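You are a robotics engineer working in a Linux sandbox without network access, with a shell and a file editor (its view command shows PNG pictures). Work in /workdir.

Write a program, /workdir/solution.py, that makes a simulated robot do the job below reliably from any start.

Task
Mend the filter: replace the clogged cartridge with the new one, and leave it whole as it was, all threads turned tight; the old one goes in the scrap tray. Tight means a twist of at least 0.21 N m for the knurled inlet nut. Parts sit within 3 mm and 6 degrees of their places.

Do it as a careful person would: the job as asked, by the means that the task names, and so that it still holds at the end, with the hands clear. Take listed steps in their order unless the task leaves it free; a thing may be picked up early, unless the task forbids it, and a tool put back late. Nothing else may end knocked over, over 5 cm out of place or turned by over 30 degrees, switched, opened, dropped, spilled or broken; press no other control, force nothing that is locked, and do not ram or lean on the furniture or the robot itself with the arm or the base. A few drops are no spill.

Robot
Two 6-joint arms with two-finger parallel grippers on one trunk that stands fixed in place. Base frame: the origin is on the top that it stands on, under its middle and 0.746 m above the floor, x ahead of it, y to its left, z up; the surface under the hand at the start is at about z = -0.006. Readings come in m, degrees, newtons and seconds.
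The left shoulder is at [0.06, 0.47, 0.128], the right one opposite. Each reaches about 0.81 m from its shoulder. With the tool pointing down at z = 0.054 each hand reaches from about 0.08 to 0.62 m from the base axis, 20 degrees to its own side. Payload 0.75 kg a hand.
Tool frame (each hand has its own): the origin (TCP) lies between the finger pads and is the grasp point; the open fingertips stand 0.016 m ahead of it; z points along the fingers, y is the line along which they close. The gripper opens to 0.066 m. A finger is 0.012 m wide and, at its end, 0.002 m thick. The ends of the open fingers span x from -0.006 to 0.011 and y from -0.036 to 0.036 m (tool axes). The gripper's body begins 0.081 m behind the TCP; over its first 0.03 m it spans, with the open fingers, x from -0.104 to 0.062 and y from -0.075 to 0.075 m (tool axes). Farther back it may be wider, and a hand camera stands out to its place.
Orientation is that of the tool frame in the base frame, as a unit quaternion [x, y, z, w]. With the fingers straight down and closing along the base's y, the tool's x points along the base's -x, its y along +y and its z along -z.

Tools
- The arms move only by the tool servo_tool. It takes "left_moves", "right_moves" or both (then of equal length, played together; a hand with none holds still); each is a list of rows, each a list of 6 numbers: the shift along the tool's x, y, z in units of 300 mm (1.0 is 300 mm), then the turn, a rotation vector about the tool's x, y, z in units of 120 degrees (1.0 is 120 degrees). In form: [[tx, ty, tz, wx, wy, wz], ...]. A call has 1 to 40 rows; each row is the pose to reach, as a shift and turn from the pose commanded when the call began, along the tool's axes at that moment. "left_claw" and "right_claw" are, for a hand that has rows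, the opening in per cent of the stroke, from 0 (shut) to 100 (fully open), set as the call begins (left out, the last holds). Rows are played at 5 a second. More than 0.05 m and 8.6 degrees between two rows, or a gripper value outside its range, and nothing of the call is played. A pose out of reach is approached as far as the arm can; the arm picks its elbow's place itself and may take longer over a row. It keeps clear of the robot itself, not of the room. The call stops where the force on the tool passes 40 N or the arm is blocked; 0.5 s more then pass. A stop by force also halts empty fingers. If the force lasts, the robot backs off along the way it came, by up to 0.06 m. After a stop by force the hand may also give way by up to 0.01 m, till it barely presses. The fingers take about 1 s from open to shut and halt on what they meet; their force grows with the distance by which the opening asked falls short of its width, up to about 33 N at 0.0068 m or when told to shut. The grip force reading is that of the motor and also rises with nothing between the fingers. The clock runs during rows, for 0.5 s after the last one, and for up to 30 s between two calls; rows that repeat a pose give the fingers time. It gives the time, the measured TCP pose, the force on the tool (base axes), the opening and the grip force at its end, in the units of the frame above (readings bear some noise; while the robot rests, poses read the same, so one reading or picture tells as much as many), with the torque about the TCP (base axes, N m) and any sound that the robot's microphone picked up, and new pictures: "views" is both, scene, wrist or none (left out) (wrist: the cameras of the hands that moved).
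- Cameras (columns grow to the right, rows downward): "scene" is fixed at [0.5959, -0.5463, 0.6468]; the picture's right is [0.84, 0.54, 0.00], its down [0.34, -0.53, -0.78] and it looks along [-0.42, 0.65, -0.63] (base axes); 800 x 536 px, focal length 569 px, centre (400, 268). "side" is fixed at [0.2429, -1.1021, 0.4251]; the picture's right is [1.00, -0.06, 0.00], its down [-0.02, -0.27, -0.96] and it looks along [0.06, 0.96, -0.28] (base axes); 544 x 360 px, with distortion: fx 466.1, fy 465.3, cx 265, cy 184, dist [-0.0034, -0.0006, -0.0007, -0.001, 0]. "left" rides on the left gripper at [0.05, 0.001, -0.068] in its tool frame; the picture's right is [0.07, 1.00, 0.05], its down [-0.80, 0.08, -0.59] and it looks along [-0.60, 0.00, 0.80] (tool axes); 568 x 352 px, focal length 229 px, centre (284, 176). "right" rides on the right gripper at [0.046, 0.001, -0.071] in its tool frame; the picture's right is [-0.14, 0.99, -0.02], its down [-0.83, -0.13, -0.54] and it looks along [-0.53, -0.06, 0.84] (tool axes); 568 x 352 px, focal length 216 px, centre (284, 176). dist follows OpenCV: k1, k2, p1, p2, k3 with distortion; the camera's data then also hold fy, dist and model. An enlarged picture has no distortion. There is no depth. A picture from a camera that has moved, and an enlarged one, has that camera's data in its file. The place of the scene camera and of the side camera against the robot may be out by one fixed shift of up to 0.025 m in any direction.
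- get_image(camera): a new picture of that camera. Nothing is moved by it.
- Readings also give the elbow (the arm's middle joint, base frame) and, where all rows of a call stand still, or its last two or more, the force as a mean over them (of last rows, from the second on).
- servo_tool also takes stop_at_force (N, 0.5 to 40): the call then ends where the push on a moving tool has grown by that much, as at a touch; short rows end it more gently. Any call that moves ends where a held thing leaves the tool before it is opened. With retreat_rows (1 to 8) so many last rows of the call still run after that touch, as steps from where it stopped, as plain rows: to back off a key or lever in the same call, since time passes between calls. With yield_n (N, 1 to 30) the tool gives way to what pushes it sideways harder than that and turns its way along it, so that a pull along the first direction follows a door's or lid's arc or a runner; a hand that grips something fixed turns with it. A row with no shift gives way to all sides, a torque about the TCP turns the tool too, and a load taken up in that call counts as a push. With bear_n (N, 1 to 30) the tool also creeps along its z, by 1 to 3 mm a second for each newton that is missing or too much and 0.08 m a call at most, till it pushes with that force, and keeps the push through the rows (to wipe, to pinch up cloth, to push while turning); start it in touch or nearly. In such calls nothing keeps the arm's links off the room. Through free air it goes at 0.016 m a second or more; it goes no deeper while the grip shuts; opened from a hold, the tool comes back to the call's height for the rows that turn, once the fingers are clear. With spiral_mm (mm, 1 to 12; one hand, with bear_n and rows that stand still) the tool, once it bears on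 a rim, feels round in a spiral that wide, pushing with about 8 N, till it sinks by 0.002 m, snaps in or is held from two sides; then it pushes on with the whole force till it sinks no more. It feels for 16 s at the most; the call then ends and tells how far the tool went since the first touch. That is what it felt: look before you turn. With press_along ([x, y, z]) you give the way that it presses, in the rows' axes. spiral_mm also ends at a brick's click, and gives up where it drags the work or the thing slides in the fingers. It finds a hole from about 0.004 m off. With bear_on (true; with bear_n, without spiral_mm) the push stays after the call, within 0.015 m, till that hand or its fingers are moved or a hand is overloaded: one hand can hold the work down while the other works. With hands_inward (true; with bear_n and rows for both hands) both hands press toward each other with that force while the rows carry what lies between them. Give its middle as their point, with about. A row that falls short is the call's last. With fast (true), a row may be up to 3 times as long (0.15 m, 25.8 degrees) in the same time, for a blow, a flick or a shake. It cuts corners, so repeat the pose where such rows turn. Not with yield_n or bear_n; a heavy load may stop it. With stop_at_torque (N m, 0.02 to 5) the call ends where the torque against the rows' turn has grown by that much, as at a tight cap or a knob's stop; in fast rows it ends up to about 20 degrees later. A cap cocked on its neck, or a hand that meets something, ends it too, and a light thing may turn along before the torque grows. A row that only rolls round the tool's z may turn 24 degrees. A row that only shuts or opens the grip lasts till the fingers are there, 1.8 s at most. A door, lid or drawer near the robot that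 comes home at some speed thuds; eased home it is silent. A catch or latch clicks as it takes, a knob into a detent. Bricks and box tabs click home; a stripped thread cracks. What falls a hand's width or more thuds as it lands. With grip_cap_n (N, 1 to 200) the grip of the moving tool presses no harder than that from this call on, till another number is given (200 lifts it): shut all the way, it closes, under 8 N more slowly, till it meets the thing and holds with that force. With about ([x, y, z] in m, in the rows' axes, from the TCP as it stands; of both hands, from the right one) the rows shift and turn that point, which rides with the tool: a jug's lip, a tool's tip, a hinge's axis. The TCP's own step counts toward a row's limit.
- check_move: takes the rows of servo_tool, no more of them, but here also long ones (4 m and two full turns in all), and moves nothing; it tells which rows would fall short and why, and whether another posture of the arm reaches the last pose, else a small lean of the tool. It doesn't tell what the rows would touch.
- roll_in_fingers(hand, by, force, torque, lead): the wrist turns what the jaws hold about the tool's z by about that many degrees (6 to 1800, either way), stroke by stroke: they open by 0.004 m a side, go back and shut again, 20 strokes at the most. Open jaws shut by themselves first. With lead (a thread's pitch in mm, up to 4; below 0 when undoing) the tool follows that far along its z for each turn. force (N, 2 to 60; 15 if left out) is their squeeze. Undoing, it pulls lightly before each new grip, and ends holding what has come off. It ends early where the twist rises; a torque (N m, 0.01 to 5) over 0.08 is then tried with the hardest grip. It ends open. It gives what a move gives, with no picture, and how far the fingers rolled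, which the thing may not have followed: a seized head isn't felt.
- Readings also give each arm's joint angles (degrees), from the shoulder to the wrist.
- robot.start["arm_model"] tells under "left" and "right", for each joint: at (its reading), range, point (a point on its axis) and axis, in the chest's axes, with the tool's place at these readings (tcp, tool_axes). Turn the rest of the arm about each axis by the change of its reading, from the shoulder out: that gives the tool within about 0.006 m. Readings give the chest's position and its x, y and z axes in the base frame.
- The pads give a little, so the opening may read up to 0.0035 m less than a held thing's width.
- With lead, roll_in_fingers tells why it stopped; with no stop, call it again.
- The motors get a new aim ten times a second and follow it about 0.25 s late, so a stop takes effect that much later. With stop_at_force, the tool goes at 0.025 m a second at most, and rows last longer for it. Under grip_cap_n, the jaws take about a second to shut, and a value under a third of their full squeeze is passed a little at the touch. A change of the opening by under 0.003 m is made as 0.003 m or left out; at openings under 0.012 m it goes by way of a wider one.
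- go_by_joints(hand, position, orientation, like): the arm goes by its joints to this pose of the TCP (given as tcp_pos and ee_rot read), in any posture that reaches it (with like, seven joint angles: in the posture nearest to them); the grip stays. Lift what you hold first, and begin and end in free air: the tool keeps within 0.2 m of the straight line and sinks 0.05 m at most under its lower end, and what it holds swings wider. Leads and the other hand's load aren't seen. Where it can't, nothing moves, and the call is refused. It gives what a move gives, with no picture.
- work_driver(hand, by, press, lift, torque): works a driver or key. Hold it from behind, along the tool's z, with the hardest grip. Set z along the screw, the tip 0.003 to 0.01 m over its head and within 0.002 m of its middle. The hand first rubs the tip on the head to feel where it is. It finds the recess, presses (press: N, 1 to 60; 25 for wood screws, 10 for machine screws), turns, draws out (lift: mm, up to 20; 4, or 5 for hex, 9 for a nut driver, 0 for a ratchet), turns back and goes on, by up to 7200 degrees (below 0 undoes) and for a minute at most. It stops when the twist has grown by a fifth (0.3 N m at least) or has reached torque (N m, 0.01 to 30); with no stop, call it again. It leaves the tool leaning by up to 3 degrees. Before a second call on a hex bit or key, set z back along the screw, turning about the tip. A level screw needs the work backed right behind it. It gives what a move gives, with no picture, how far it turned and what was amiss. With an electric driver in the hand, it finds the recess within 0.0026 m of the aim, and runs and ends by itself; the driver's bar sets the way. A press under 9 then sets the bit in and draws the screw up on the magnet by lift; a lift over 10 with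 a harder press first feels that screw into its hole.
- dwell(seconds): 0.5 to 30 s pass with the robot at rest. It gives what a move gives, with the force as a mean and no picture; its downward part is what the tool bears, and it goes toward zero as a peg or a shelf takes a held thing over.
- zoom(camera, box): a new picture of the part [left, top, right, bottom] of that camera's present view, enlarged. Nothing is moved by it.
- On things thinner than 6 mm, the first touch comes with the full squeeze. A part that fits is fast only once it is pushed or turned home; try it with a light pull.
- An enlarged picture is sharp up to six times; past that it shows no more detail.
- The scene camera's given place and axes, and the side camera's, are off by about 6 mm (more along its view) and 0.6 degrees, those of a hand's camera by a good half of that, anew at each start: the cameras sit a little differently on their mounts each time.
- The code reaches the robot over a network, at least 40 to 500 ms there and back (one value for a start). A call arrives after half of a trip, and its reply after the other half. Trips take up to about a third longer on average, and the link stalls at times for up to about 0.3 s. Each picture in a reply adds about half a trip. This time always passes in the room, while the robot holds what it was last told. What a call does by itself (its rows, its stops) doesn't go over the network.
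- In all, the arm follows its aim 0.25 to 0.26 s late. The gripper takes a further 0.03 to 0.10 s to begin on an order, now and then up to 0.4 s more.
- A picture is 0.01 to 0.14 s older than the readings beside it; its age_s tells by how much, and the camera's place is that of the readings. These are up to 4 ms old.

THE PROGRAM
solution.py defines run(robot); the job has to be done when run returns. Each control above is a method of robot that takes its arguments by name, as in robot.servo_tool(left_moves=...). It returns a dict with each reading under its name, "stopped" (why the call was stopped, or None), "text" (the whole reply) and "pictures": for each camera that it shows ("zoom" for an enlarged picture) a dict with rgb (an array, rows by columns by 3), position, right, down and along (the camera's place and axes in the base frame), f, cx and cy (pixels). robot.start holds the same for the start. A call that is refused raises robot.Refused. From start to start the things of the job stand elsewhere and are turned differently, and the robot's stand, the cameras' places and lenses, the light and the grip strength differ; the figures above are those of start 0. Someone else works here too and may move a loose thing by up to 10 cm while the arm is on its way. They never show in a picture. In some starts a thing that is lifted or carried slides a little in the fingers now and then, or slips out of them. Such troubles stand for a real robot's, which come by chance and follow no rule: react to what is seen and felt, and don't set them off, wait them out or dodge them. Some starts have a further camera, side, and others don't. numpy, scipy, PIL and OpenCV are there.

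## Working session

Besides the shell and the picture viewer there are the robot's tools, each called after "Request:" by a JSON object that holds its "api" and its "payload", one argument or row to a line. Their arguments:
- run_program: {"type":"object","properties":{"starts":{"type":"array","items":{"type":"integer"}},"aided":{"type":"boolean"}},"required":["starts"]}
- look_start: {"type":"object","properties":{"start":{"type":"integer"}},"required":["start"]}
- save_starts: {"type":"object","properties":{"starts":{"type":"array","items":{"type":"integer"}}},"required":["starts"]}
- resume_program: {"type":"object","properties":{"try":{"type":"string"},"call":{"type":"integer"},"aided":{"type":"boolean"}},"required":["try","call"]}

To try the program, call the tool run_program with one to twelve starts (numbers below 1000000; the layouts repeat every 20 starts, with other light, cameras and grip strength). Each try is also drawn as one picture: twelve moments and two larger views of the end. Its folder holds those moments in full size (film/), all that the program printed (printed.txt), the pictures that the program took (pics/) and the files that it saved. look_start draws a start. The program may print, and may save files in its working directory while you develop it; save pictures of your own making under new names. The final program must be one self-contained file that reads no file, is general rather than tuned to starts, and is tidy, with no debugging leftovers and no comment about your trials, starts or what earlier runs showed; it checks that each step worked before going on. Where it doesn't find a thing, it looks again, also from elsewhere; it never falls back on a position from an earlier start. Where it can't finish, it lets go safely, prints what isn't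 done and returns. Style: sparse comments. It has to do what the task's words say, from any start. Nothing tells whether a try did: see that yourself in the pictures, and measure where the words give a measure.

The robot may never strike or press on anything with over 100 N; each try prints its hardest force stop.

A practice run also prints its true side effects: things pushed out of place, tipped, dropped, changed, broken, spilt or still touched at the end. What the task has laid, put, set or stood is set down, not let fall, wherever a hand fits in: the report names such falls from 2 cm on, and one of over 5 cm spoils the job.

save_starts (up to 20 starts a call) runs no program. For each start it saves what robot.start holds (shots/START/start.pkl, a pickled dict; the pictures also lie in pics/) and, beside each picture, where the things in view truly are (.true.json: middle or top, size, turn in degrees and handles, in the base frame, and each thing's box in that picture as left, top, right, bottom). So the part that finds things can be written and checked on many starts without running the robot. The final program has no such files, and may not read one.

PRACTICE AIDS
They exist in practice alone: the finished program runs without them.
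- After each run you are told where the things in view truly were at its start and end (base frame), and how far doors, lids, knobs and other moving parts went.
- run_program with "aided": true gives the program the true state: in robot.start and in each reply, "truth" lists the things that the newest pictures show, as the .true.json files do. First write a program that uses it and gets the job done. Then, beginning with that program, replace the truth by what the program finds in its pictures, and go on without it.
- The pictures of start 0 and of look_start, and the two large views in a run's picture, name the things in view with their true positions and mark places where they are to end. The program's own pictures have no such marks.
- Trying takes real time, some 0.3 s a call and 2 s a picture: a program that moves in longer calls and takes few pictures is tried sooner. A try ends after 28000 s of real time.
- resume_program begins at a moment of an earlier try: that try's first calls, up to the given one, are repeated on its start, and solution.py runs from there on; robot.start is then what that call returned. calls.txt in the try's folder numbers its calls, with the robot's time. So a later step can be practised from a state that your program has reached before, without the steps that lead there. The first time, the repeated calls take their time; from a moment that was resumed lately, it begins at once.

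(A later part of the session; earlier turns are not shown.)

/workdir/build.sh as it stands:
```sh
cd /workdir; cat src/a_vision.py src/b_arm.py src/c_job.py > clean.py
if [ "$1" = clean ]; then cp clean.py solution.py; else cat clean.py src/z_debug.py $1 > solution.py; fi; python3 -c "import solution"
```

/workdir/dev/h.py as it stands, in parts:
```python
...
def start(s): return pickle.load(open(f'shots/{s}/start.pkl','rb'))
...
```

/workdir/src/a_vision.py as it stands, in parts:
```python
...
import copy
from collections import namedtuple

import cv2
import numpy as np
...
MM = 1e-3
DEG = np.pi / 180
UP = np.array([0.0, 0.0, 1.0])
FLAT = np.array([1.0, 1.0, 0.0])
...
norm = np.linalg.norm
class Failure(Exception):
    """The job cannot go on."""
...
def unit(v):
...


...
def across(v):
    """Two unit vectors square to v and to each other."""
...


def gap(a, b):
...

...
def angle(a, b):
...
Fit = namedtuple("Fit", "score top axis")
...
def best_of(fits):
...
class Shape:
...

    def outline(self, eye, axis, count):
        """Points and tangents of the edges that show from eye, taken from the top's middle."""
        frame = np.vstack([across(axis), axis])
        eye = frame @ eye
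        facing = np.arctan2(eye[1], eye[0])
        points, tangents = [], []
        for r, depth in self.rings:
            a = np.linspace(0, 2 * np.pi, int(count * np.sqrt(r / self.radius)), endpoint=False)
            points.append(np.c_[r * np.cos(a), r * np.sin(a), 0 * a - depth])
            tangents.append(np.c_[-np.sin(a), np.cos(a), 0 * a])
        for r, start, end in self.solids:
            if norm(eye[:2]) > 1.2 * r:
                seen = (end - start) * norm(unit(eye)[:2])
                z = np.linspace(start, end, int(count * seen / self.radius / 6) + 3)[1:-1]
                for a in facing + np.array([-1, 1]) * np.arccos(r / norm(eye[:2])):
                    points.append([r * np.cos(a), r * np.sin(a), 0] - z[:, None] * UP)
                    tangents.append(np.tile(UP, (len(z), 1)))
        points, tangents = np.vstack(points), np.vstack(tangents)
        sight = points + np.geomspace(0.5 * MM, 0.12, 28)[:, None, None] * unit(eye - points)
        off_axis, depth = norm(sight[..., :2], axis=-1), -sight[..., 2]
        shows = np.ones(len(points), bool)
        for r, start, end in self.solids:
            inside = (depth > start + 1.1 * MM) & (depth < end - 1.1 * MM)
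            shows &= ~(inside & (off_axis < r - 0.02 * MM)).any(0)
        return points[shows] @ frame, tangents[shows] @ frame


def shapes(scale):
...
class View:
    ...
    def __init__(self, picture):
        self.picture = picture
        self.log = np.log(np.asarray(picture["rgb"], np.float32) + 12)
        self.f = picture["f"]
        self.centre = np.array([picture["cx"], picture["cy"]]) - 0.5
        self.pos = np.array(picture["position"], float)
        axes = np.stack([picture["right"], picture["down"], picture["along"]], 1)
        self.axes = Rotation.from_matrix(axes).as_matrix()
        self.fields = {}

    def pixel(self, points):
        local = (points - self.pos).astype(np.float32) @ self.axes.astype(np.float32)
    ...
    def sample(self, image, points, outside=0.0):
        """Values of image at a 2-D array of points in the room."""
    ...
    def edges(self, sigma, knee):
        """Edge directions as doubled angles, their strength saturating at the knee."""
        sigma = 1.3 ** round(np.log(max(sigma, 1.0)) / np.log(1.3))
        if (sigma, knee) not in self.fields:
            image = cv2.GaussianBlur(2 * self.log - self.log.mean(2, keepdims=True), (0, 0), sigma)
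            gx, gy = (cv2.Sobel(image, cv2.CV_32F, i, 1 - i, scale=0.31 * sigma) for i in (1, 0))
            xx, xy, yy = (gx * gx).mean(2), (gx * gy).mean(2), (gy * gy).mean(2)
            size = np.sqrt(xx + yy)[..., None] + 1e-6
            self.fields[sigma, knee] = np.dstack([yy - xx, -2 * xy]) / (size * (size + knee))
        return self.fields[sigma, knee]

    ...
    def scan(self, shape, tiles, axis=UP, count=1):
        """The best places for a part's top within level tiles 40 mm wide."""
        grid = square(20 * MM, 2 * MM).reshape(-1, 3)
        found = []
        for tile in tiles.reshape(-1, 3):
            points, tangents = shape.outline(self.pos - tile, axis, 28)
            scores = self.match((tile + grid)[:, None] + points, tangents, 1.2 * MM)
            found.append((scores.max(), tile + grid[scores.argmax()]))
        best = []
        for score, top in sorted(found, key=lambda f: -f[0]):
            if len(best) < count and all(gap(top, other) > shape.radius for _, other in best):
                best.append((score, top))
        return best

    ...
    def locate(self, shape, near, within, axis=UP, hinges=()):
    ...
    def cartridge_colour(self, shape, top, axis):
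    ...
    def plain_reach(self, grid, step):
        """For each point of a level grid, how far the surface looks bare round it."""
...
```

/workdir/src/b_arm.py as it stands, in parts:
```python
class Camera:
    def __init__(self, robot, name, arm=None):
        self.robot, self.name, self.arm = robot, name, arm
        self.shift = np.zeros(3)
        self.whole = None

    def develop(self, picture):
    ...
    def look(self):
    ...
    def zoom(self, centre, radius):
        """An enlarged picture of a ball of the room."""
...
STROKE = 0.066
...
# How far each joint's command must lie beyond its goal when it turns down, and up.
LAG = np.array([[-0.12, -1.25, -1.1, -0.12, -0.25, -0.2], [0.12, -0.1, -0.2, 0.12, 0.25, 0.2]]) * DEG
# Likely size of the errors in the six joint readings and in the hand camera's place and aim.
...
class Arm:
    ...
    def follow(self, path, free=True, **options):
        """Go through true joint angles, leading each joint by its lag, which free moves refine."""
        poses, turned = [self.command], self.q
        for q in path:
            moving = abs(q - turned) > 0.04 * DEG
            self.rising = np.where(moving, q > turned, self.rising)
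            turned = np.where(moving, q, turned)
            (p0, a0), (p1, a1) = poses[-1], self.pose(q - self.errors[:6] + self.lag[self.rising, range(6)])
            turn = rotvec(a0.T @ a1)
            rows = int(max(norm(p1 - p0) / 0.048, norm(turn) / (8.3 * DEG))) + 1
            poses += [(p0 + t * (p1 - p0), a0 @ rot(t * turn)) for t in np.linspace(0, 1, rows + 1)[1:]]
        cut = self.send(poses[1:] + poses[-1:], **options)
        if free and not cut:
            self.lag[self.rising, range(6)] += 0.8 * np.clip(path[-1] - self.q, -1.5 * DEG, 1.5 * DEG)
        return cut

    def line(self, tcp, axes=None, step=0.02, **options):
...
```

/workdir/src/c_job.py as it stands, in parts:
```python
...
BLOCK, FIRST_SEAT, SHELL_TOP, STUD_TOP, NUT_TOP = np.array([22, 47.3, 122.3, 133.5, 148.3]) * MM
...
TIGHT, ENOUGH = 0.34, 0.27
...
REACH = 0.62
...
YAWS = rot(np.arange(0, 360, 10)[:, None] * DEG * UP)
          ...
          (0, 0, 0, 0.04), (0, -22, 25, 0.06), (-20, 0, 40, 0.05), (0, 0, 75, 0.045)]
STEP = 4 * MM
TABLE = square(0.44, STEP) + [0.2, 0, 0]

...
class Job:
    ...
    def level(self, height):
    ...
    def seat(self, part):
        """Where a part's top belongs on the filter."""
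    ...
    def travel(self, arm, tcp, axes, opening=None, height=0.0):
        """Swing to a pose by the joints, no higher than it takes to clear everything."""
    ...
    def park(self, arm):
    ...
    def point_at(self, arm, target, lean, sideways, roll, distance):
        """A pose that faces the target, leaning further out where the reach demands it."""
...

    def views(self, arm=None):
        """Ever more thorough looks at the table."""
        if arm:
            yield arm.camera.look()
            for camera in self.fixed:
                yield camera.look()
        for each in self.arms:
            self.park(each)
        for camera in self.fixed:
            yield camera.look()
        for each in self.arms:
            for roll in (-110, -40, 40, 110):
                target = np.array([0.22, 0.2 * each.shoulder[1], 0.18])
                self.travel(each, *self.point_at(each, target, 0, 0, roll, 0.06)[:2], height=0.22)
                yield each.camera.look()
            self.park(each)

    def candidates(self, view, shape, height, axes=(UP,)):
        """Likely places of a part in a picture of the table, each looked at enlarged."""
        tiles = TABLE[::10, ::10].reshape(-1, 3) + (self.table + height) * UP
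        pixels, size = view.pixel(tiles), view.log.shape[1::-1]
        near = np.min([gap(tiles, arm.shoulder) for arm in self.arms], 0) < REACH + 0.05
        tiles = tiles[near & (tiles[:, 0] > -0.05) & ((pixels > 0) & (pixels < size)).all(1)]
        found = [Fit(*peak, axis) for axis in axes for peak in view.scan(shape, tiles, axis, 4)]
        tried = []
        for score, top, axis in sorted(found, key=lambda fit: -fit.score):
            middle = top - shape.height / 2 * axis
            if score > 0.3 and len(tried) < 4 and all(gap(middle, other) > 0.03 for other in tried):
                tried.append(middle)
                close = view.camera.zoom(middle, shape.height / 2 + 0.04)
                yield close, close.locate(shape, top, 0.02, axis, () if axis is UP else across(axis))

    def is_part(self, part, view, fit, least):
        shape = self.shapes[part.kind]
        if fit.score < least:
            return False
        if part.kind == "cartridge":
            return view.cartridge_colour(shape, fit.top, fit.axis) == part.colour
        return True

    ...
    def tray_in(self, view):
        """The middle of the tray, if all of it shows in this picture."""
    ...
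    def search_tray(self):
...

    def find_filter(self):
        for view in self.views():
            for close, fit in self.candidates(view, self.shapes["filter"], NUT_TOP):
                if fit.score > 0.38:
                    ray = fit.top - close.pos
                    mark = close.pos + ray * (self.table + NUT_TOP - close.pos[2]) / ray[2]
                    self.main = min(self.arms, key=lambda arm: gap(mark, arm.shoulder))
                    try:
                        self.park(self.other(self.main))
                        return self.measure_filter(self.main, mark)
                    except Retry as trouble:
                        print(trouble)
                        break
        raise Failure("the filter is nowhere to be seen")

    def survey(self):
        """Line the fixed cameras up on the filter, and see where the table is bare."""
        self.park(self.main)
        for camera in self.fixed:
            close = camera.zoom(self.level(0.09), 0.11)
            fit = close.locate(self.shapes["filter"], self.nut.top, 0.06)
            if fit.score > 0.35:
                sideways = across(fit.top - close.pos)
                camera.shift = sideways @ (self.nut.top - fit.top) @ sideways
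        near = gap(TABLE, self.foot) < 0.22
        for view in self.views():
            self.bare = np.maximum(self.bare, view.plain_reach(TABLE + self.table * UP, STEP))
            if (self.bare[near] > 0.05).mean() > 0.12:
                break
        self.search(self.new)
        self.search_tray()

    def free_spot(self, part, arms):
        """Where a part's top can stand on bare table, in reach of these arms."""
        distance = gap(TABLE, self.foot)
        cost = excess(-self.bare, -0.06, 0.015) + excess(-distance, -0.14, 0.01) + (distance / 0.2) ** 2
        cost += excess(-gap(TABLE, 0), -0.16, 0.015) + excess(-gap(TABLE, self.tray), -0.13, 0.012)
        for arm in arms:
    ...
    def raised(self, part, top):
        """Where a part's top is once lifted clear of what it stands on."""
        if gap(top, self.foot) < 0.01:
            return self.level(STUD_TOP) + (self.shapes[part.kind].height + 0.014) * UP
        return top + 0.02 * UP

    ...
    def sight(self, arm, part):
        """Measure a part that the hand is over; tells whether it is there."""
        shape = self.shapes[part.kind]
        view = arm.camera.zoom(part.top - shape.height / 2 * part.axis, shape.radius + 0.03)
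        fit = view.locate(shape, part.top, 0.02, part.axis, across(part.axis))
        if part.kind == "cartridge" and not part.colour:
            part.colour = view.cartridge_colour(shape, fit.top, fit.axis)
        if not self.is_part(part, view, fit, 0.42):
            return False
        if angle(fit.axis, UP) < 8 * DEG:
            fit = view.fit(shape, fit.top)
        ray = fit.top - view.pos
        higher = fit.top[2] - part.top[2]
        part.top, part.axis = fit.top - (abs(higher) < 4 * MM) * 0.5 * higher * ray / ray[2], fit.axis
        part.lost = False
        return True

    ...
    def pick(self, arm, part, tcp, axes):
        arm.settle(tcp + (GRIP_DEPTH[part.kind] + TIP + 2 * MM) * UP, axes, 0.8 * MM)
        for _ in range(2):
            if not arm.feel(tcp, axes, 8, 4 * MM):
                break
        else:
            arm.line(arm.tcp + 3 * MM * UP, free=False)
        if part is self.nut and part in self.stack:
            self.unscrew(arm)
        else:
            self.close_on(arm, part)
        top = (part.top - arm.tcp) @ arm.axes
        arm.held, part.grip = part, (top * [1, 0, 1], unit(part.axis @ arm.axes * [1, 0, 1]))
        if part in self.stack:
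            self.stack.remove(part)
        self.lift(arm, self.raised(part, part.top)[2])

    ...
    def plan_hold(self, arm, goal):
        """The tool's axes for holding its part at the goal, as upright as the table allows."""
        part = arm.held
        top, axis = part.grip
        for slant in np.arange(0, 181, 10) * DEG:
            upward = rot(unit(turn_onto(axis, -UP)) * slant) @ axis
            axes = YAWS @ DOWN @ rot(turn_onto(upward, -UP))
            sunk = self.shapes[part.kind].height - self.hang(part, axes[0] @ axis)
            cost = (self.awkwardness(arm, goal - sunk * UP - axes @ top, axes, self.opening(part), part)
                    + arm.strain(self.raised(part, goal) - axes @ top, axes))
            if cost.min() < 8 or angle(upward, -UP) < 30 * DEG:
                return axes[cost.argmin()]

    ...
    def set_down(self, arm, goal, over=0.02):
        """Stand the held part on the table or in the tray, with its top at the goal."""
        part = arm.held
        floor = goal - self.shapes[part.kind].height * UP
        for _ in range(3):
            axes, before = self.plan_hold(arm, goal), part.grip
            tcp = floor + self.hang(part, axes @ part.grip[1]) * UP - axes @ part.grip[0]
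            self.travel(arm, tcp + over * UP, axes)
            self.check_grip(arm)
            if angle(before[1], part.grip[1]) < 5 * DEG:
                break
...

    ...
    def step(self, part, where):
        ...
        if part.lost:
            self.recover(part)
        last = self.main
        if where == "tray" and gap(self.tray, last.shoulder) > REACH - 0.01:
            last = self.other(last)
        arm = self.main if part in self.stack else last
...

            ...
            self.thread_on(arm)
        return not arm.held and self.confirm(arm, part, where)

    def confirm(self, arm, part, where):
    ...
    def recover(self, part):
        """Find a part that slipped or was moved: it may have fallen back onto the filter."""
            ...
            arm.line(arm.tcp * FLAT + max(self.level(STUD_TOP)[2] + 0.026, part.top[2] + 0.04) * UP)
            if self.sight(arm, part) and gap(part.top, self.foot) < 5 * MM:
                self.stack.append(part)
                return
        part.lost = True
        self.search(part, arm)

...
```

View /workdir/pics/a.png

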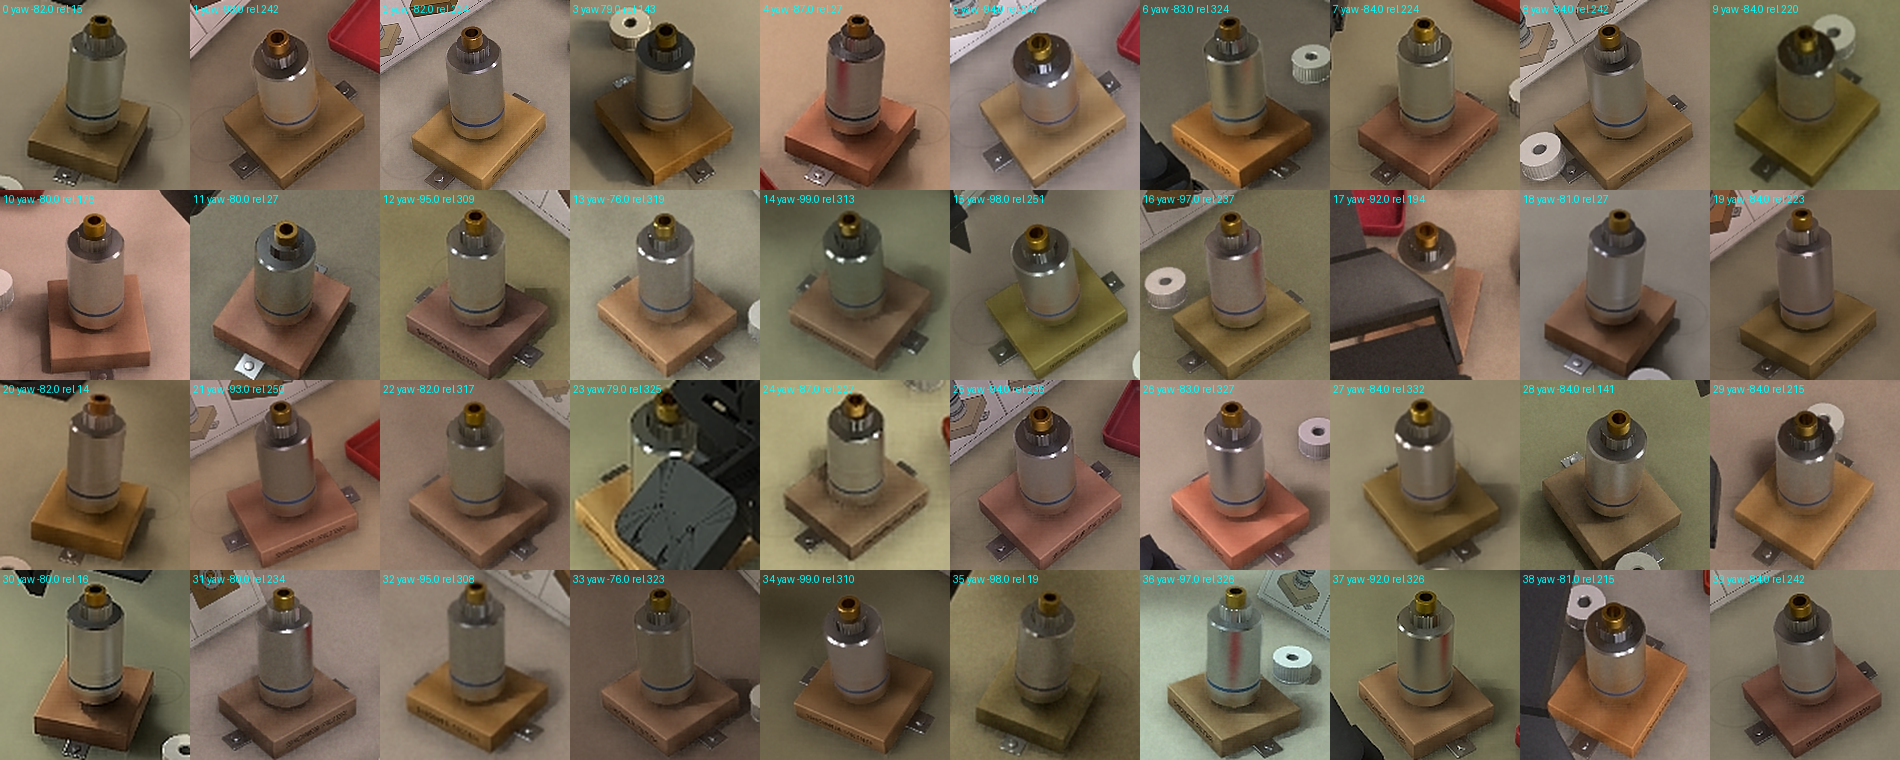

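```bash
cd /workdir; cat > dev/ed.py <<'E'
class Ed:
    def __init__(s,f): s.f='/workdir/src/'+f;s.t=open(s.f).read()
    def __enter__(s): return s
    def __exit__(s,e,*a):
        if not e: open(s.f,'w').write(s.t)
    def r(s,a,b):
        assert s.t.count(a)==1,(s.t.count(a),a);s.t=s.t.replace(a,b)
    def fn(s,name,new):
        import re
        m=list(re.finditer(rf'^( *)def {name}\(',s.t,re.M));assert len(m)==1,(name,len(m));m=m[0]
        n=re.compile(rf'^ {{0,{len(m[1])}}}\S',re.M).search(s.t,s.t.index('\n',m.end()))
        end=n.start() if n else len(s.t);old=s.t[m.start():end];tail=old[len(old.rstrip('\n')):]
        s.t=s.t[:m.start()]+(new.strip('\n')+tail if new else '')+s.t[end:]
E
python3 - <<'E'
import sys;sys.path.insert(0,'dev')
from ed import Ed
with Ed('a_vision.py') as e:
    e.r("        self.fields = {}\n","        self.fields = {}\n        self.mask = np.float32(1)\n")
    e.r("np.dstack([yy - xx, -2 * xy]) / (size * (size + knee))","self.mask * np.dstack([yy - xx, -2 * xy]) / (size * (size + knee))")
    e.fn('match','''
    def support(self, outlines, tangents, blur, knee):
        """How well each point of many like outlines lies on an edge (-1 to 1), and the points' weights."""
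        mean = outlines.mean(0)
        strokes = self.pixel(mean + MM * tangents) - self.pixel(mean - MM * tangents)
        tx, ty = unit(strokes).T
        depth = max((mean.mean(0) - self.pos) @ self.axes[:, 2], 0.04)
        found = self.sample(self.edges(blur * self.f / depth, knee), outlines)
        return found[..., 0] * (tx * tx - ty * ty) + found[..., 1] * (2 * tx * ty), norm(strokes, axis=1) + 1e-6

    def match(self, outlines, tangents, blur, knee=0.08):
        support, weights = self.support(outlines, tangents, blur, knee)
        return support @ weights / weights.sum()

    def weaker_half(self, shape, fit):
        """The support for the worse half of an outline: chance likenesses show on one or two sides only."""
        points, tangents = shape.outline(self.pos - fit.top, fit.axis, 72)
        support = self.support((fit.top + points)[None], tangents, 0.4 * MM, 0.08)[0][0]
        pixels = self.pixel(fit.top + points)
        sector = (np.arctan2(*(pixels - (pixels.max(0) + pixels.min(0)) / 2).T) // (np.pi / 4)).astype(int) % 8
        return np.sort(np.bincount(sector, support, 8) / np.maximum(np.bincount(sector, None, 8), 1))[:4].mean()

    def since(self, earlier):
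        """This picture with only those edges that are new since an earlier one from the same place."""
        change = cv2.GaussianBlur(self.log - earlier.log, (0, 0), 1.5)
        changed = np.abs(change - np.median(change, (0, 1))).max(2) > 0.12
        view = copy.copy(self)
        view.fields, view.mask = {}, cv2.dilate(np.float32(changed), np.ones((9, 9)))[..., None]
        return view
''')
with Ed('b_arm.py') as e:
    e.r("        self.whole = None\n","        self.whole = self.first = None\n")
    e.r("LAG = np.array([[-0.12, -1.25, -1.1, -0.12, -0.25, -0.2], [0.12, -0.1, -0.2, 0.12, 0.25, 0.2]]) * DEG",
        "LAG = np.array([[-0.12, 0, -1.1, -0.12, -0.25, -0.2], [0.12, -0.1, -0.2, 0.12, 0.25, 0.2]]) * DEG\nLAG_PER_REACH = np.array([[0, -3.5, 0, 0, 0, 0], [0] * 6]) * DEG")
    e.fn('rebase','''
    def aim(self, read):
        """The command that brings the joints to these readings, given the way each is turning."""
        reach = self.links[:2] @ np.cos(np.cumsum(read[1:3]))
        return self.pose(read + (self.lag + reach * LAG_PER_REACH)[self.rising, range(6)])

    def rebase(self):
        """After a stop the command lies wherever the tool got to."""
        self.lag = LAG.copy()
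        self.command = self.aim(self.read)
''')
    e.r("self.pose(q - self.errors[:6] + self.lag[self.rising, range(6)])","self.aim(q - self.errors[:6])")
    e.r("            self.lag[self.rising, range(6)] += 0.8 * np.clip(path[-1] - self.q, -1.5 * DEG, 1.5 * DEG)",
        "            short = np.clip(path[-1] - self.q, -1.5 * DEG, 1.5 * DEG)\n            self.lag += 0.35 * short\n            self.lag[self.rising, range(6)] += 0.45 * short")
with Ed('c_job.py') as e:
    e.r("STEP = 4 * MM\n","TUMBLED = [np.cos(tilt) * UP + np.sin(tilt) * way for tilt in (35 * DEG, 65 * DEG, 90 * DEG, 115 * DEG)\n           for way in YAWS[::2, 0]] + [-UP]\nSTEP = 4 * MM\n")
    e.r('''    def views(self, arm=None):
        """Ever more thorough looks at the table."""
        if arm:
            yield arm.camera.look()
            for camera in self.fixed:
                yield camera.look()
        for each in self.arms:
            self.park(each)
        for camera in self.fixed:
            yield camera.look()
        for each in self.arms:
            for roll in (-110, -40, 40, 110):
                target = np.array([0.22, 0.2 * each.shoulder[1], 0.18])
                self.travel(each, *self.point_at(each, target, 0, 0, roll, 0.06)[:2], height=0.22)
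                yield each.camera.look()
            self.park(each)
''','''    def views(self):
        """Looks at the table by the fixed cameras, then by the hands."""
        for camera in self.fixed:
            for arm in self.arms:
                self.park(arm)
            yield camera.look()
        for arm in self.arms:
            for roll in (-135, -45, 45, 135):
                self.park(self.other(arm))
                target = np.array([0.24, 0.25 * arm.shoulder[1], 0.18])
                self.travel(arm, *self.point_at(arm, target, 0, 0, roll, 0.06)[:2], STROKE, height=0.22)
                yield arm.camera.look()
''')
    e.fn('candidates','''
    def candidates(self, view, shape, axes=(UP,), above=0.0):
        """Likely poses of a part in a picture of the table, each looked at enlarged."""
        tiles = TABLE[::10, ::10].reshape(-1, 3) + (self.table + above) * UP
        pixels, size = view.pixel(tiles), view.log.shape[1::-1]
        near = np.min([gap(tiles, arm.shoulder) for arm in self.arms], 0) < REACH + 0.05
        tiles = tiles[near & (tiles[:, 0] > -0.1) & ((pixels > -20) & (pixels - 20 < size)).all(1)]
        found = [Fit(*peak, axis) for axis in axes for peak in view.scan(shape, tiles + shape.hang(axis) * UP, axis, 6)]
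        found.sort(key=lambda fit: -fit.score)
        for _ in range(6):
            if not found or found[0].score < 0.28:
                return
            middle = shape.middle(found[0].top, found[0].axis)
            alike = [gap(shape.middle(fit.top, fit.axis), middle) < 0.025 for fit in found]
            close = view.camera.zoom(middle, shape.height / 2 + 0.04)
            fit = best_of(close.locate(shape, top, 0.02, axis, across(axis))
                          for _, top, axis in list(compress(found, alike))[:5])
            ray = fit.top - close.pos
            stretch = (self.table + above + shape.hang(fit.axis) - close.pos[2]) / ray[2]
            if abs(stretch - 1) < 0.15:
                yield close, fit, close.pos + stretch * ray
            found = list(compress(found, np.logical_not(alike)))
''')
    e.fn('is_part','''
    def is_part(self, part, view, fit):
        shape = self.shapes[part.kind]
        if fit.score < 0.4 or (fit.axis[2] < 0.97 and view.weaker_half(shape, fit) < 0.22):
            return False
        return part.kind != "cartridge" or view.cartridge_colour(shape, fit.top, fit.axis) == part.colour
''')
    e.r("if not self.is_part(part, view, fit, 0.42):","if not self.is_part(part, view, fit):")
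    e.fn('search','''
    def likely_places(self, part):
        shape = self.shapes[part.kind]
        for view in self.views():
            changes = view.since(view.camera.first) if view.camera.first else view
            for source, axes in ((view, (UP,)), (changes, TUMBLED)):
                yield from sorted((Fit(fit.score, top, fit.axis) for close, fit, top in self.candidates(source, shape, axes)
                                   if self.is_part(part, close, fit) and not self.taken(part, close, fit)),
                                  key=lambda fit: -fit.score)

    def taken(self, part, view, fit):
        """Whether what was seen is another part whose place is known."""
        ray = unit(self.shapes[part.kind].middle(fit.top, fit.axis) - view.pos)
        return any(norm(np.cross(self.shapes[other.kind].middle(other.top, other.axis) - view.pos, ray)) < 0.018
                   for other in self.parts if other is not part and other.top is not None)

    def search(self, part):
        """Find a part anywhere on the table, and make sure of it with a hand's camera from high up."""
        shape = self.shapes[part.kind]
        for _, top, axis in self.likely_places(part):
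            arm = self.main if gap(top, self.main.shoulder) < REACH else self.other(self.main)
            pose = self.point_at(arm, top, 0, 0, 0, 0.21)
            if pose:
                self.park(self.other(arm))
                self.travel(arm, *pose[:2], STROKE, height=0.2)
                view = arm.camera.zoom(shape.middle(top, axis), shape.height / 2 + 0.07)
                fit = view.locate(shape, top, 0.06, axis, across(axis))
                if self.is_part(part, view, fit) and -0.03 < fit.top[2] - top[2] < 0.06:
                    part.top, part.axis, part.lost = *(fit[1:] if arm.calibrated else (top, axis)), False
                    return
        raise Failure(f"the {part} is nowhere to be seen")
''')
    e.r('''            for close, fit in self.candidates(view, self.shapes["filter"], NUT_TOP):
                if fit.score > 0.38:
                    ray = fit.top - close.pos
                    mark = close.pos + ray * (self.table + NUT_TOP - close.pos[2]) / ray[2]
''','''            for _, fit, mark in self.candidates(view, shape, above=NUT_TOP - shape.height):
                if fit.score > 0.38 and angle(fit.axis, UP) < 12 * DEG:
''')
    e.r("    def find_filter(self):\n",'    def find_filter(self):\n        shape = self.shapes["filter"]\n')
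    e.r('''                camera.shift = sideways @ (self.nut.top - fit.top) @ sideways
        near = gap(TABLE, self.foot) < 0.22
        for view in self.views():
            self.bare = np.maximum(self.bare, view.plain_reach(TABLE + self.table * UP, STEP))
            if (self.bare[near] > 0.05).mean() > 0.12:
                break
        self.search(self.new)
        self.search_tray()
''','''                camera.shift = sideways @ (self.nut.top - fit.top) @ sideways
        near = gap(TABLE, self.foot) < 0.22
        for count, view in enumerate(self.views(), 1):
            self.bare = np.maximum(self.bare, view.plain_reach(TABLE + self.table * UP, STEP))
            if self.tray is None:
                self.tray = self.tray_in(view)
            if view.camera in self.fixed:
                view.camera.first = view
            if count >= len(self.fixed) and self.tray is not None and (self.bare[near] > 0.05).mean() > 0.12:
                break
        if self.tray is None:
            self.search_tray()
        self.search(self.new)
''')
    e.fn('hang','')
    e.r("self.hang(part, axes[0] @ axis)","self.shapes[part.kind].hang(axes[0] @ axis)")
    e.t=e.t.replace("self.hang(part, axes @","shape.hang(axes @")
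    e.r('''        floor = goal - self.shapes[part.kind].height * UP
''','''        shape = self.shapes[part.kind]
        floor = goal - shape.height * UP
''')
    e.r("if gap(top, self.foot) < 0.01:\n            return self.level(STUD_TOP) + (self.shapes[part.kind].height + 0.014) * UP",
        "if gap(top, self.foot) < 0.035:\n            return top * FLAT + (self.level(STUD_TOP)[2] + self.shapes[part.kind].height + 0.014) * UP")
    e.r('''            if part in self.stack:
                part.top, part.axis = top, axis
''','''            if part in self.stack and norm(part.top - top) < 4 * MM:
                part.top, part.axis = top, axis
''')
    e.r('''            self.recover(part)
        last''','''            self.recover(part)
            if where != "aside" and self.arrived(part, where):
                return True
        last''')
    e.r('''        return not arm.held and self.confirm(arm, part, where)
''','''        if arm.held or arm.parked:
            return False
        part.lost = not self.sight(arm, part) and part not in self.stack
        return not part.lost and self.arrived(part, where)
''')
    e.fn('confirm','''
    def arrived(self, part, where):
        shape = self.shapes[part.kind]
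        if where == "filter":
            return (part in self.stack and abs(part.top[2] - self.seat(part)[2]) < 3 * MM
                    and (part is not self.nut or self.twist > ENOUGH))
        if where == "tray":
            return gap(shape.middle(part.top, part.axis), self.tray) < 0.025
        return part not in self.stack and angle(part.axis, UP) < 15 * DEG
''')
    e.r("gap(part.top, self.foot) < 5 * MM:\n                self.stack.append(part)\n                return",
        "part.top[2] > self.seat(part)[2] - 6 * MM:\n                if gap(part.top, self.foot) < 6 * MM:\n                    self.stack.append(part)\n                return")
    e.r("self.search(part, arm)","self.search(part)")
    e.r('''            arm.line(arm.tcp + 3 * MM * UP, free=False)
        if part is''','''            tcp = tcp * FLAT + (arm.tcp[2] + 3 * MM) * UP
        if norm(arm.tcp - tcp) > 2 * MM:
            arm.line(tcp, axes)
        if part is''')
with Ed('a_vision.py') as e:
    e.r("from collections import namedtuple\n","from collections import namedtuple\nfrom itertools import compress\n")
    e.r("    def outline(self",'''    def middle(self, top, axis):
        return top - self.height / 2 * axis

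    def hang(self, axis):
        """How far the lowest point lies under the middle of the top."""
        return (self.rings @ [gap(axis, 0), axis[2]]).max()

    def outline(self''')
    e.r('''        for tile in tiles.reshape(-1, 3):
''','''        for tile in tiles.reshape(-1, 3):
            if self.mask.ndim and not self.sample(self.mask, shape.middle(tile, axis) + grid[None]).any():
                continue
''')
E
sh build.sh
```

```text
(no output)
```

Request:
{"api": "run_program", "payload": {
  "starts": [1,2,3,4,5,6,7,8,9,10,11,12],
  "aided": true
}}

```text
start 1: the program ran to its end; ended at 1209 s after 699 calls; force stops 0; side effects: none; picture: runs/015_start1/film.png
truly, at the start (base frame, m): new cartridge middle [0.101, -0.025, 0.006], turned 69.0 degrees; filter shell middle [0.254, 0.14, 0.075], turned -93.0 degrees; knurled inlet nut middle [0.254, 0.14, 0.131], turned -173.0 degrees; scrap top [0.272, -0.014, -0.002], turned -77.0 degrees; scrap tray middle [0.272, -0.014, 0.005], turned -77.0 degrees; leaflet middle [0.499, 0.146, 0.125], turned -80.0 degrees
truly, at the end (base frame, m): mineral cartridge middle [0.254, 0.139, 0.052], turned -93.0 degrees; new cartridge middle [0.254, 0.139, 0.075], turned 159.0 degrees; filter shell middle [0.254, 0.14, 0.075], turned -83.0 degrees; knurled inlet nut middle [0.29, 0.274, 0.007], turned -86.0 degrees; clogged cartridge middle [0.278, -0.016, 0.01], turned -103.0 degrees; scrap top [0.272, -0.014, -0.002], turned -77.0 degrees; leaflet middle [0.499, 0.146, 0.125], turned -80.0 degrees
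   0.1 176.1] TRUE err [-10.   -5.4  -1.5] tilt 0
the nut sits askew in the fingers
[663  1141] STEP nut filter
[663  1141]  spot [284.  268.   18.2] bare 0.061
[663  1141]  SET_DOWN left [284.  268.   18.2]
[665  1146]   grip nut 0.52 [-2.3  0.4 -8. ] [ 4.2 -0. ] w 0.0295 top-foot [ 37.4 135.9  47.5] TRUE err [-8.7 -4.6 -1.1] tilt 0
[667  1151]   feel True left [-0.   0.2  7.6] F [0.7, -1.1, 1.5]
[669  1154]  plan left [283.9 268.2  11.4] q [-42.  -73.4 117.9  -0.   45.5  -2. ] lean 0
[671  1156]   locate left r16 score 0.76 [284.  267.7  18.5] d [ 0.1 -0.5 -0.4] tilt [-0.8  1. ]
[671  1156]  sight nut True [284.1 267.6  18.6] TRUE err [-7.9 -5.4 -1.4] tilt 0
[673  1159]  settle [ 0.6 -0.5  4.1] rot [ 0.  -0.   0.1] calls 2
[674  1162]  feel False left [-1.7  0.9  0.5] F [1.2, -0.8, 2.3]
[676  1166]  feel False left [-2.7  2.  -1.7] F [0.2, 0.4, -5.5]
[677  1166]  grip nut 0.59 [-2.3  0.2 -8.5] [ 0.3 -0. ] w 0.0295 top-foot [ 37.2 134.5  45. ] TRUE err [-7.9 -4.9 -0.6] tilt 1
[677  1166]  THREAD_ON left
[679  1171]   grip nut 0.63 [-2.3  0.5 -8.9] [ 0.3 -0. ] w 0.0295 top-foot [  0.3   0.6 169.4] TRUE err [-9.8 -5.8 -1.2] tilt 0
[681  1174]   settle [-0.5 -0.2  3.3] rot [0.1 0.3 0.1] calls 2
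[682  1176]   feel True left [ 0.2  0.5 10.6] F [0.5, -1.6, 5.1]
[683  1178]   feel True left [0.2 0.7 9.7] F [1.4, -0.5, 4.3]
[684  1180]   feel True left [0.2 0.7 9.7] F [2.2, -1.8, 2.5]
[685  1180]   grip nut 0.60 [-3.5  0.2 -8.6] [0.3 0. ] w 0.0295 top-foot [  0.6  -0.5 159.2] TRUE err [-9.5 -6.  -1.4] tilt 0
the nut caught on its way down
[686  1183]   feel False left [ 0.  -0.6  3.6] F [-0.6, -1.0, -4.0]
[687  1183]   grip nut 0.63 [-3.3  0.8 -8.4] [ 0.3 -0. ] w 0.0295 top-foot [  1.   -0.7 175.8] TRUE err [-9.1 -5.2 -1.8] tilt 0
[689  1185]   grip nut 0.62 [-3.4  0.8 -8.5] [ 0.3 -0. ] w 0.0295 top-foot [  0.   -0.5 176. ] TRUE err [-9.1 -5.  -0.6] tilt 0
the nut sits askew in the fingers
Stopped: the nut could not be put on the filter. Not done: tighten the nut.
[690  1187] feel False left [-0.8 -1.2  0.6] F [0.5, -0.6, 1.5]
[691  1187] grip nut 0.61 [-3.4  0.5 -8.5] [ 0.3 -0. ] w 0.0295 top-foot [ -1.   -1.8 173. ] TRUE err [-10.1  -5.2  -1.6] tilt 1
[691  1187] spot [284.  268.   18.2] bare 0.061
[691  1187] SET_DOWN left [284.  268.   18.2]
[693  1192]  grip nut 0.46 [-3.1  0.2 -8.5] [ 4. -0.] w 0.0295 top-foot [ 37.2 134.8  47.8] TRUE err [-8.9 -4.7 -0.8] tilt 0
[695  1198]  feel True left [-2.1  0.   8. ] F [0.5, -1.2, 2.7]
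[699  1209] cpu 68 pictures 189

start 2: the program ran to its end; ended at 382 s after 217 calls; force stops 24, the hardest at 68 N; side effects: none; picture: runs/015_start2/film.png
truly, at the start (base frame, m): new cartridge middle [0.206, -0.029, 0.005], turned -155.0 degrees; filter shell middle [0.198, 0.158, 0.077], turned -82.0 degrees; knurled inlet nut middle [0.198, 0.158, 0.131], turned -82.0 degrees; scrap top [0.285, -0.142, -0.003], turned -87.0 degrees; leaflet middle [0.458, 0.111, 0.127], turned -88.0 degrees
truly, at the end (base frame, m): mineral cartridge middle [0.198, 0.158, 0.053], turned -82.0 degrees; new cartridge middle [0.206, -0.029, 0.005], turned -155.0 degrees; carbon cartridge middle [0.282, 0.046, 0.005], turned -72.0 degrees; filter shell middle [0.289, 0.269, 0.034], turned -52.0 degrees; knurled inlet nut middle [0.061, 0.173, 0.006], turned -176.0 degrees; clogged cartridge middle [0.125, -0.076, 0.005], turned -88.0 degrees; scrap top [0.285, -0.142, -0.003], turned -87.0 degrees; leaflet middle [0.458, 0.111, 0.127], turned -88.0 degrees; scrap tray middle [0.285, -0.142, 0.003], turned -87.0 degrees
m after the']
[210   374]    ! ['stops so far: 18, the hardest at 68 N', 'stopped in row 3 (right hand): the force on the tool passed its limit at 40 N (the readings are from after the']
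the right arm was held up: stopped in row 3 (right hand): the force on the tool passed its limit at 40 N (the readings are from after the stop); the commanded pose is now the measured one
[210   374] STEP clogged cartridge tray
[210   374]  plan right [120.6 -74.7  12.7] q [ 81.3 -58.9  95.2   0.   53.8  71.3] lean 0
[211   375]    ! ['stops so far: 19, the hardest at 68 N', 'stopped in row 3 (right hand): the force on the tool passed its limit at 50 N (the readings are from after the']
[212   377]    ! ['stops so far: 20, the hardest at 68 N', 'stopped in row 3 (right hand): the force on the tool passed its limit at 40 N (the readings are from after the']
the right arm was held up: stopped in row 3 (right hand): the force on the tool passed its limit at 40 N (the readings are from after the stop); the commanded pose is now the measured one
[212   377] STEP clogged cartridge tray
[212   377]  plan right [120.6 -74.7  12.7] q [ 81.3 -58.9  95.2   0.   53.8  71.3] lean 0
[213   378]    ! ['stops so far: 21, the hardest at 68 N', 'stopped in row 3 (right hand): the force on the tool passed its limit at 60 N (the readings are from after the']
[214   379]    ! ['stops so far: 22, the hardest at 68 N', 'stopped in row 3 (right hand): the force on the tool passed its limit at 58 N (the readings are from after the']
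the right arm was held up: stopped in row 3 (right hand): the force on the tool passed its limit at 58 N (the readings are from after the stop); the commanded pose is now the measured one
Stopped: the clogged cartridge could not be put on the tray. Not done: put the clogged cartridge in the scrap tray, fit the new cartridge, close the filter, tighten the nut.
[215   380]   ! ['stops so far: 22, the hardest at 68 N']
[216   381]   ! ['stops so far: 23, the hardest at 68 N', 'stopped in row 3 (right hand): the force on the tool passed its limit at 63 N (the readings are from after the']
[217   382]   ! ['stops so far: 24, the hardest at 68 N', 'stopped in row 3 (right hand): the force on the tool passed its limit at 53 N (the readings are from after the']
the right arm was held up: stopped in row 3 (right hand): the force on the tool passed its limit at 53 N (the readings are from after the stop); the commanded pose is now the measured one
[217   382] cpu 22 pictures 52

start 3: the program ran to its end; ended at 841 s after 478 calls; force stops 0; side effects: none; picture: runs/015_start3/film.png
truly, at the start (base frame, m): new cartridge middle [0.197, -0.007, 0.005], turned -16.0 degrees; filter shell middle [0.134, -0.115, 0.074], turned 79.0 degrees; knurled inlet nut middle [0.134, -0.115, 0.127], turned 79.0 degrees; scrap top [0.144, 0.191, -0.003], turned 70.0 degrees; scrap tray middle [0.144, 0.191, 0.004], turned 70.0 degrees
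truly, at the end (base frame, m): new cartridge middle [0.134, -0.116, 0.074], turned -18.0 degrees; filter shell middle [0.134, -0.115, 0.074], turned 170.0 degrees; knurled inlet nut middle [0.134, -0.115, 0.127], turned 35.0 degrees; clogged cartridge middle [0.147, 0.189, 0.009], turned 8.0 degrees; scrap top [0.144, 0.191, -0.003], turned 70.0 degrees; scrap tray middle [0.144, 0.191, 0.004], turned 70.0 degrees
F [0.1, 0.4, 1.3]
[370   616]   feel True left [-0.2  0.1  8.9] F [0.0, -0.4, 0.7]
[371   616]   grip nut 0.69 [-1.8 -0.1 -8. ] [-0.1  0. ] w 0.0294 top-foot [  0.3   1.4 157.2] TRUE err [-0.6  0.1 -3.8] tilt 0
[371   616]   SCREW_ON right
[372   618]    roll 92 False [ -0.4   0.2 148.6] q 89.4 F [0.3, 2.8, -3.9] Tz 0.07 w 0.0294 33.0
[379   629]    roll 179 False [ -0.2   0.3 146.3] q 89.6 F [-1.3, -3.1, 2.6] Tz 0.01 w 0.0294 33.1
[387   642]    roll 179 False [  0.4  -0.1 150. ] q 89.4 F [0.6, 4.2, -1.2] Tz 0.03 w 0.0294 32.7
[394   652]    roll 179 False [  0.6  -0.  144.1] q 89.2 F [-2.2, -6.3, 0.7] Tz 0.05 w 0.0294 32.7
[401   664]    roll 180 False [ -0.6   0.2 143.3] q 89.8 F [-1.0, 2.9, 1.9] Tz 0.0 w 0.0294 33.1
[406   673]    roll 179 False [  0.1   0.1 143.8] q 89.4 F [-0.1, 2.2, -4.7] Tz 0.06 w 0.0294 33.1
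[412   684]    roll 180 False [ -0.3   0.2 142.7] q 89.1 F [0.5, 7.5, -6.4] Tz 0.05 w 0.0294 33.2
[419   694]    roll 180 False [ -0.1   0.1 140.3] q 89.5 F [-1.1, -4.9, -0.2] Tz 0.03 w 0.0294 33.2
[427   707]    roll 180 False [ -0.1  -0.  142.6] q 90.0 F [1.4, 1.1, -9.4] Tz 0.05 w 0.0294 33.3
[433   726]    roll 180 False [  0.7   0.1 137.4] q 90.1 F [0.3, -0.4, 0.3] Tz 0.04 w 0.0294 33.0
[441   750]    roll 179 False [ -0.1   0.2 138.7] q 89.2 F [-1.7, -2.7, 0.6] Tz 0.07 w 0.0294 32.8
[448   771]    roll 179 False [  0.   -0.  139.3] q 89.8 F [2.9, 8.5, -2.3] Tz 0.0 w 0.0294 32.2
[457   796]    roll 180 False [ -0.6   0.1 138.7] q 89.3 F [2.4, 9.0, -8.3] Tz 0.06 w 0.0294 33.3
[464   817]    roll 180 False [  0.1   0.1 138.7] q 89.6 F [-1.1, -3.2, 0.5] Tz 0.06 w 0.0294 32.7
[469   827]       ! ['stopped in row 11 (right hand): the torque grew by the amount asked; the commanded pose is now the measured on']
[469   827]    roll 180 True [  0.5  -0.4 141. ] q -61.9 F [0.6, 0.5, 0.2] Tz -0.09 w 0.0294 32.5
[470   828]    roll 2 False [  0.5  -0.4 141. ] q -61.9 F [1.2, 0.2, 0.4] Tz 0.17 w 0.0294 32.7
[471   829]    roll 2 False [  0.5  -0.4 141. ] q -61.7 F [-0.2, -1.6, 0.2] Tz 0.21 w 0.0294 33.6
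[472   830]    roll 2 False [  0.5  -0.4 140.9] q -60.2 F [-0.3, -2.6, -0.2] Tz 0.3 w 0.0294 33.2
[473   830]    roll 2 False [  0.5  -0.5 141. ] q -59.0 F [0.1, -2.4, -0.5] Tz 0.37 w 0.0294 33.4
[476   833]   locate right r16 score 0.60 [ 133.5 -116.3  137.1] d [ 0.4 -0.   0.3] tilt [ 3.5 -0.1]
[476   833]  sight nut True [ 133.1 -116.2  136.9] TRUE err [-0.9 -1.2 -3.1] tilt 0
The filter is mended; the nut took 0.37 N m.
[478   841] cpu 36 pictures 94

start 4: the program ran to its end; ended at 1218 s after 628 calls; force stops 0; side effects: none; picture: runs/015_start4/film.png
truly, at the start (base frame, m): new cartridge middle [0.356, -0.061, 0.005], turned 28.0 degrees; filter shell middle [0.268, 0.108, 0.078], turned -87.0 degrees; knurled inlet nut middle [0.268, 0.108, 0.135], turned -134.0 degrees; scrap top [0.216, -0.042, -0.003], turned 156.0 degrees; scrap tray middle [0.216, -0.042, 0.004], turned 156.0 degrees; leaflet middle [0.588, 0.027, 0.125], turned -86.0 degrees
truly, at the end (base frame, m): new cartridge middle [0.268, 0.108, 0.078], turned 28.0 degrees; carbon cartridge middle [0.267, 0.107, 0.102], turned -38.0 degrees; filter shell middle [0.268, 0.109, 0.078], turned 109.0 degrees; knurled inlet nut middle [0.268, 0.108, 0.133], turned 45.0 degrees; clogged cartridge middle [0.217, -0.044, 0.009], turned -97.0 degrees; scrap top [0.216, -0.042, -0.003], turned 156.0 degrees
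0. ] w 0.031 top-foot [  2.4  -0.3 173.6] TRUE err [-7.3 -6.8 -2.1] tilt 7
[538  1028]   grip nut 0.60 [-2.1  0.5 -5.8] [-2.6  0. ] w 0.031 top-foot [  2.2   0.2 177.6] TRUE err [-7.4 -6.4 -0.1] tilt 0
[545  1036]   settle [-0.7  0.4 -0.1] rot [-0.2  0.2  0.1] calls 7
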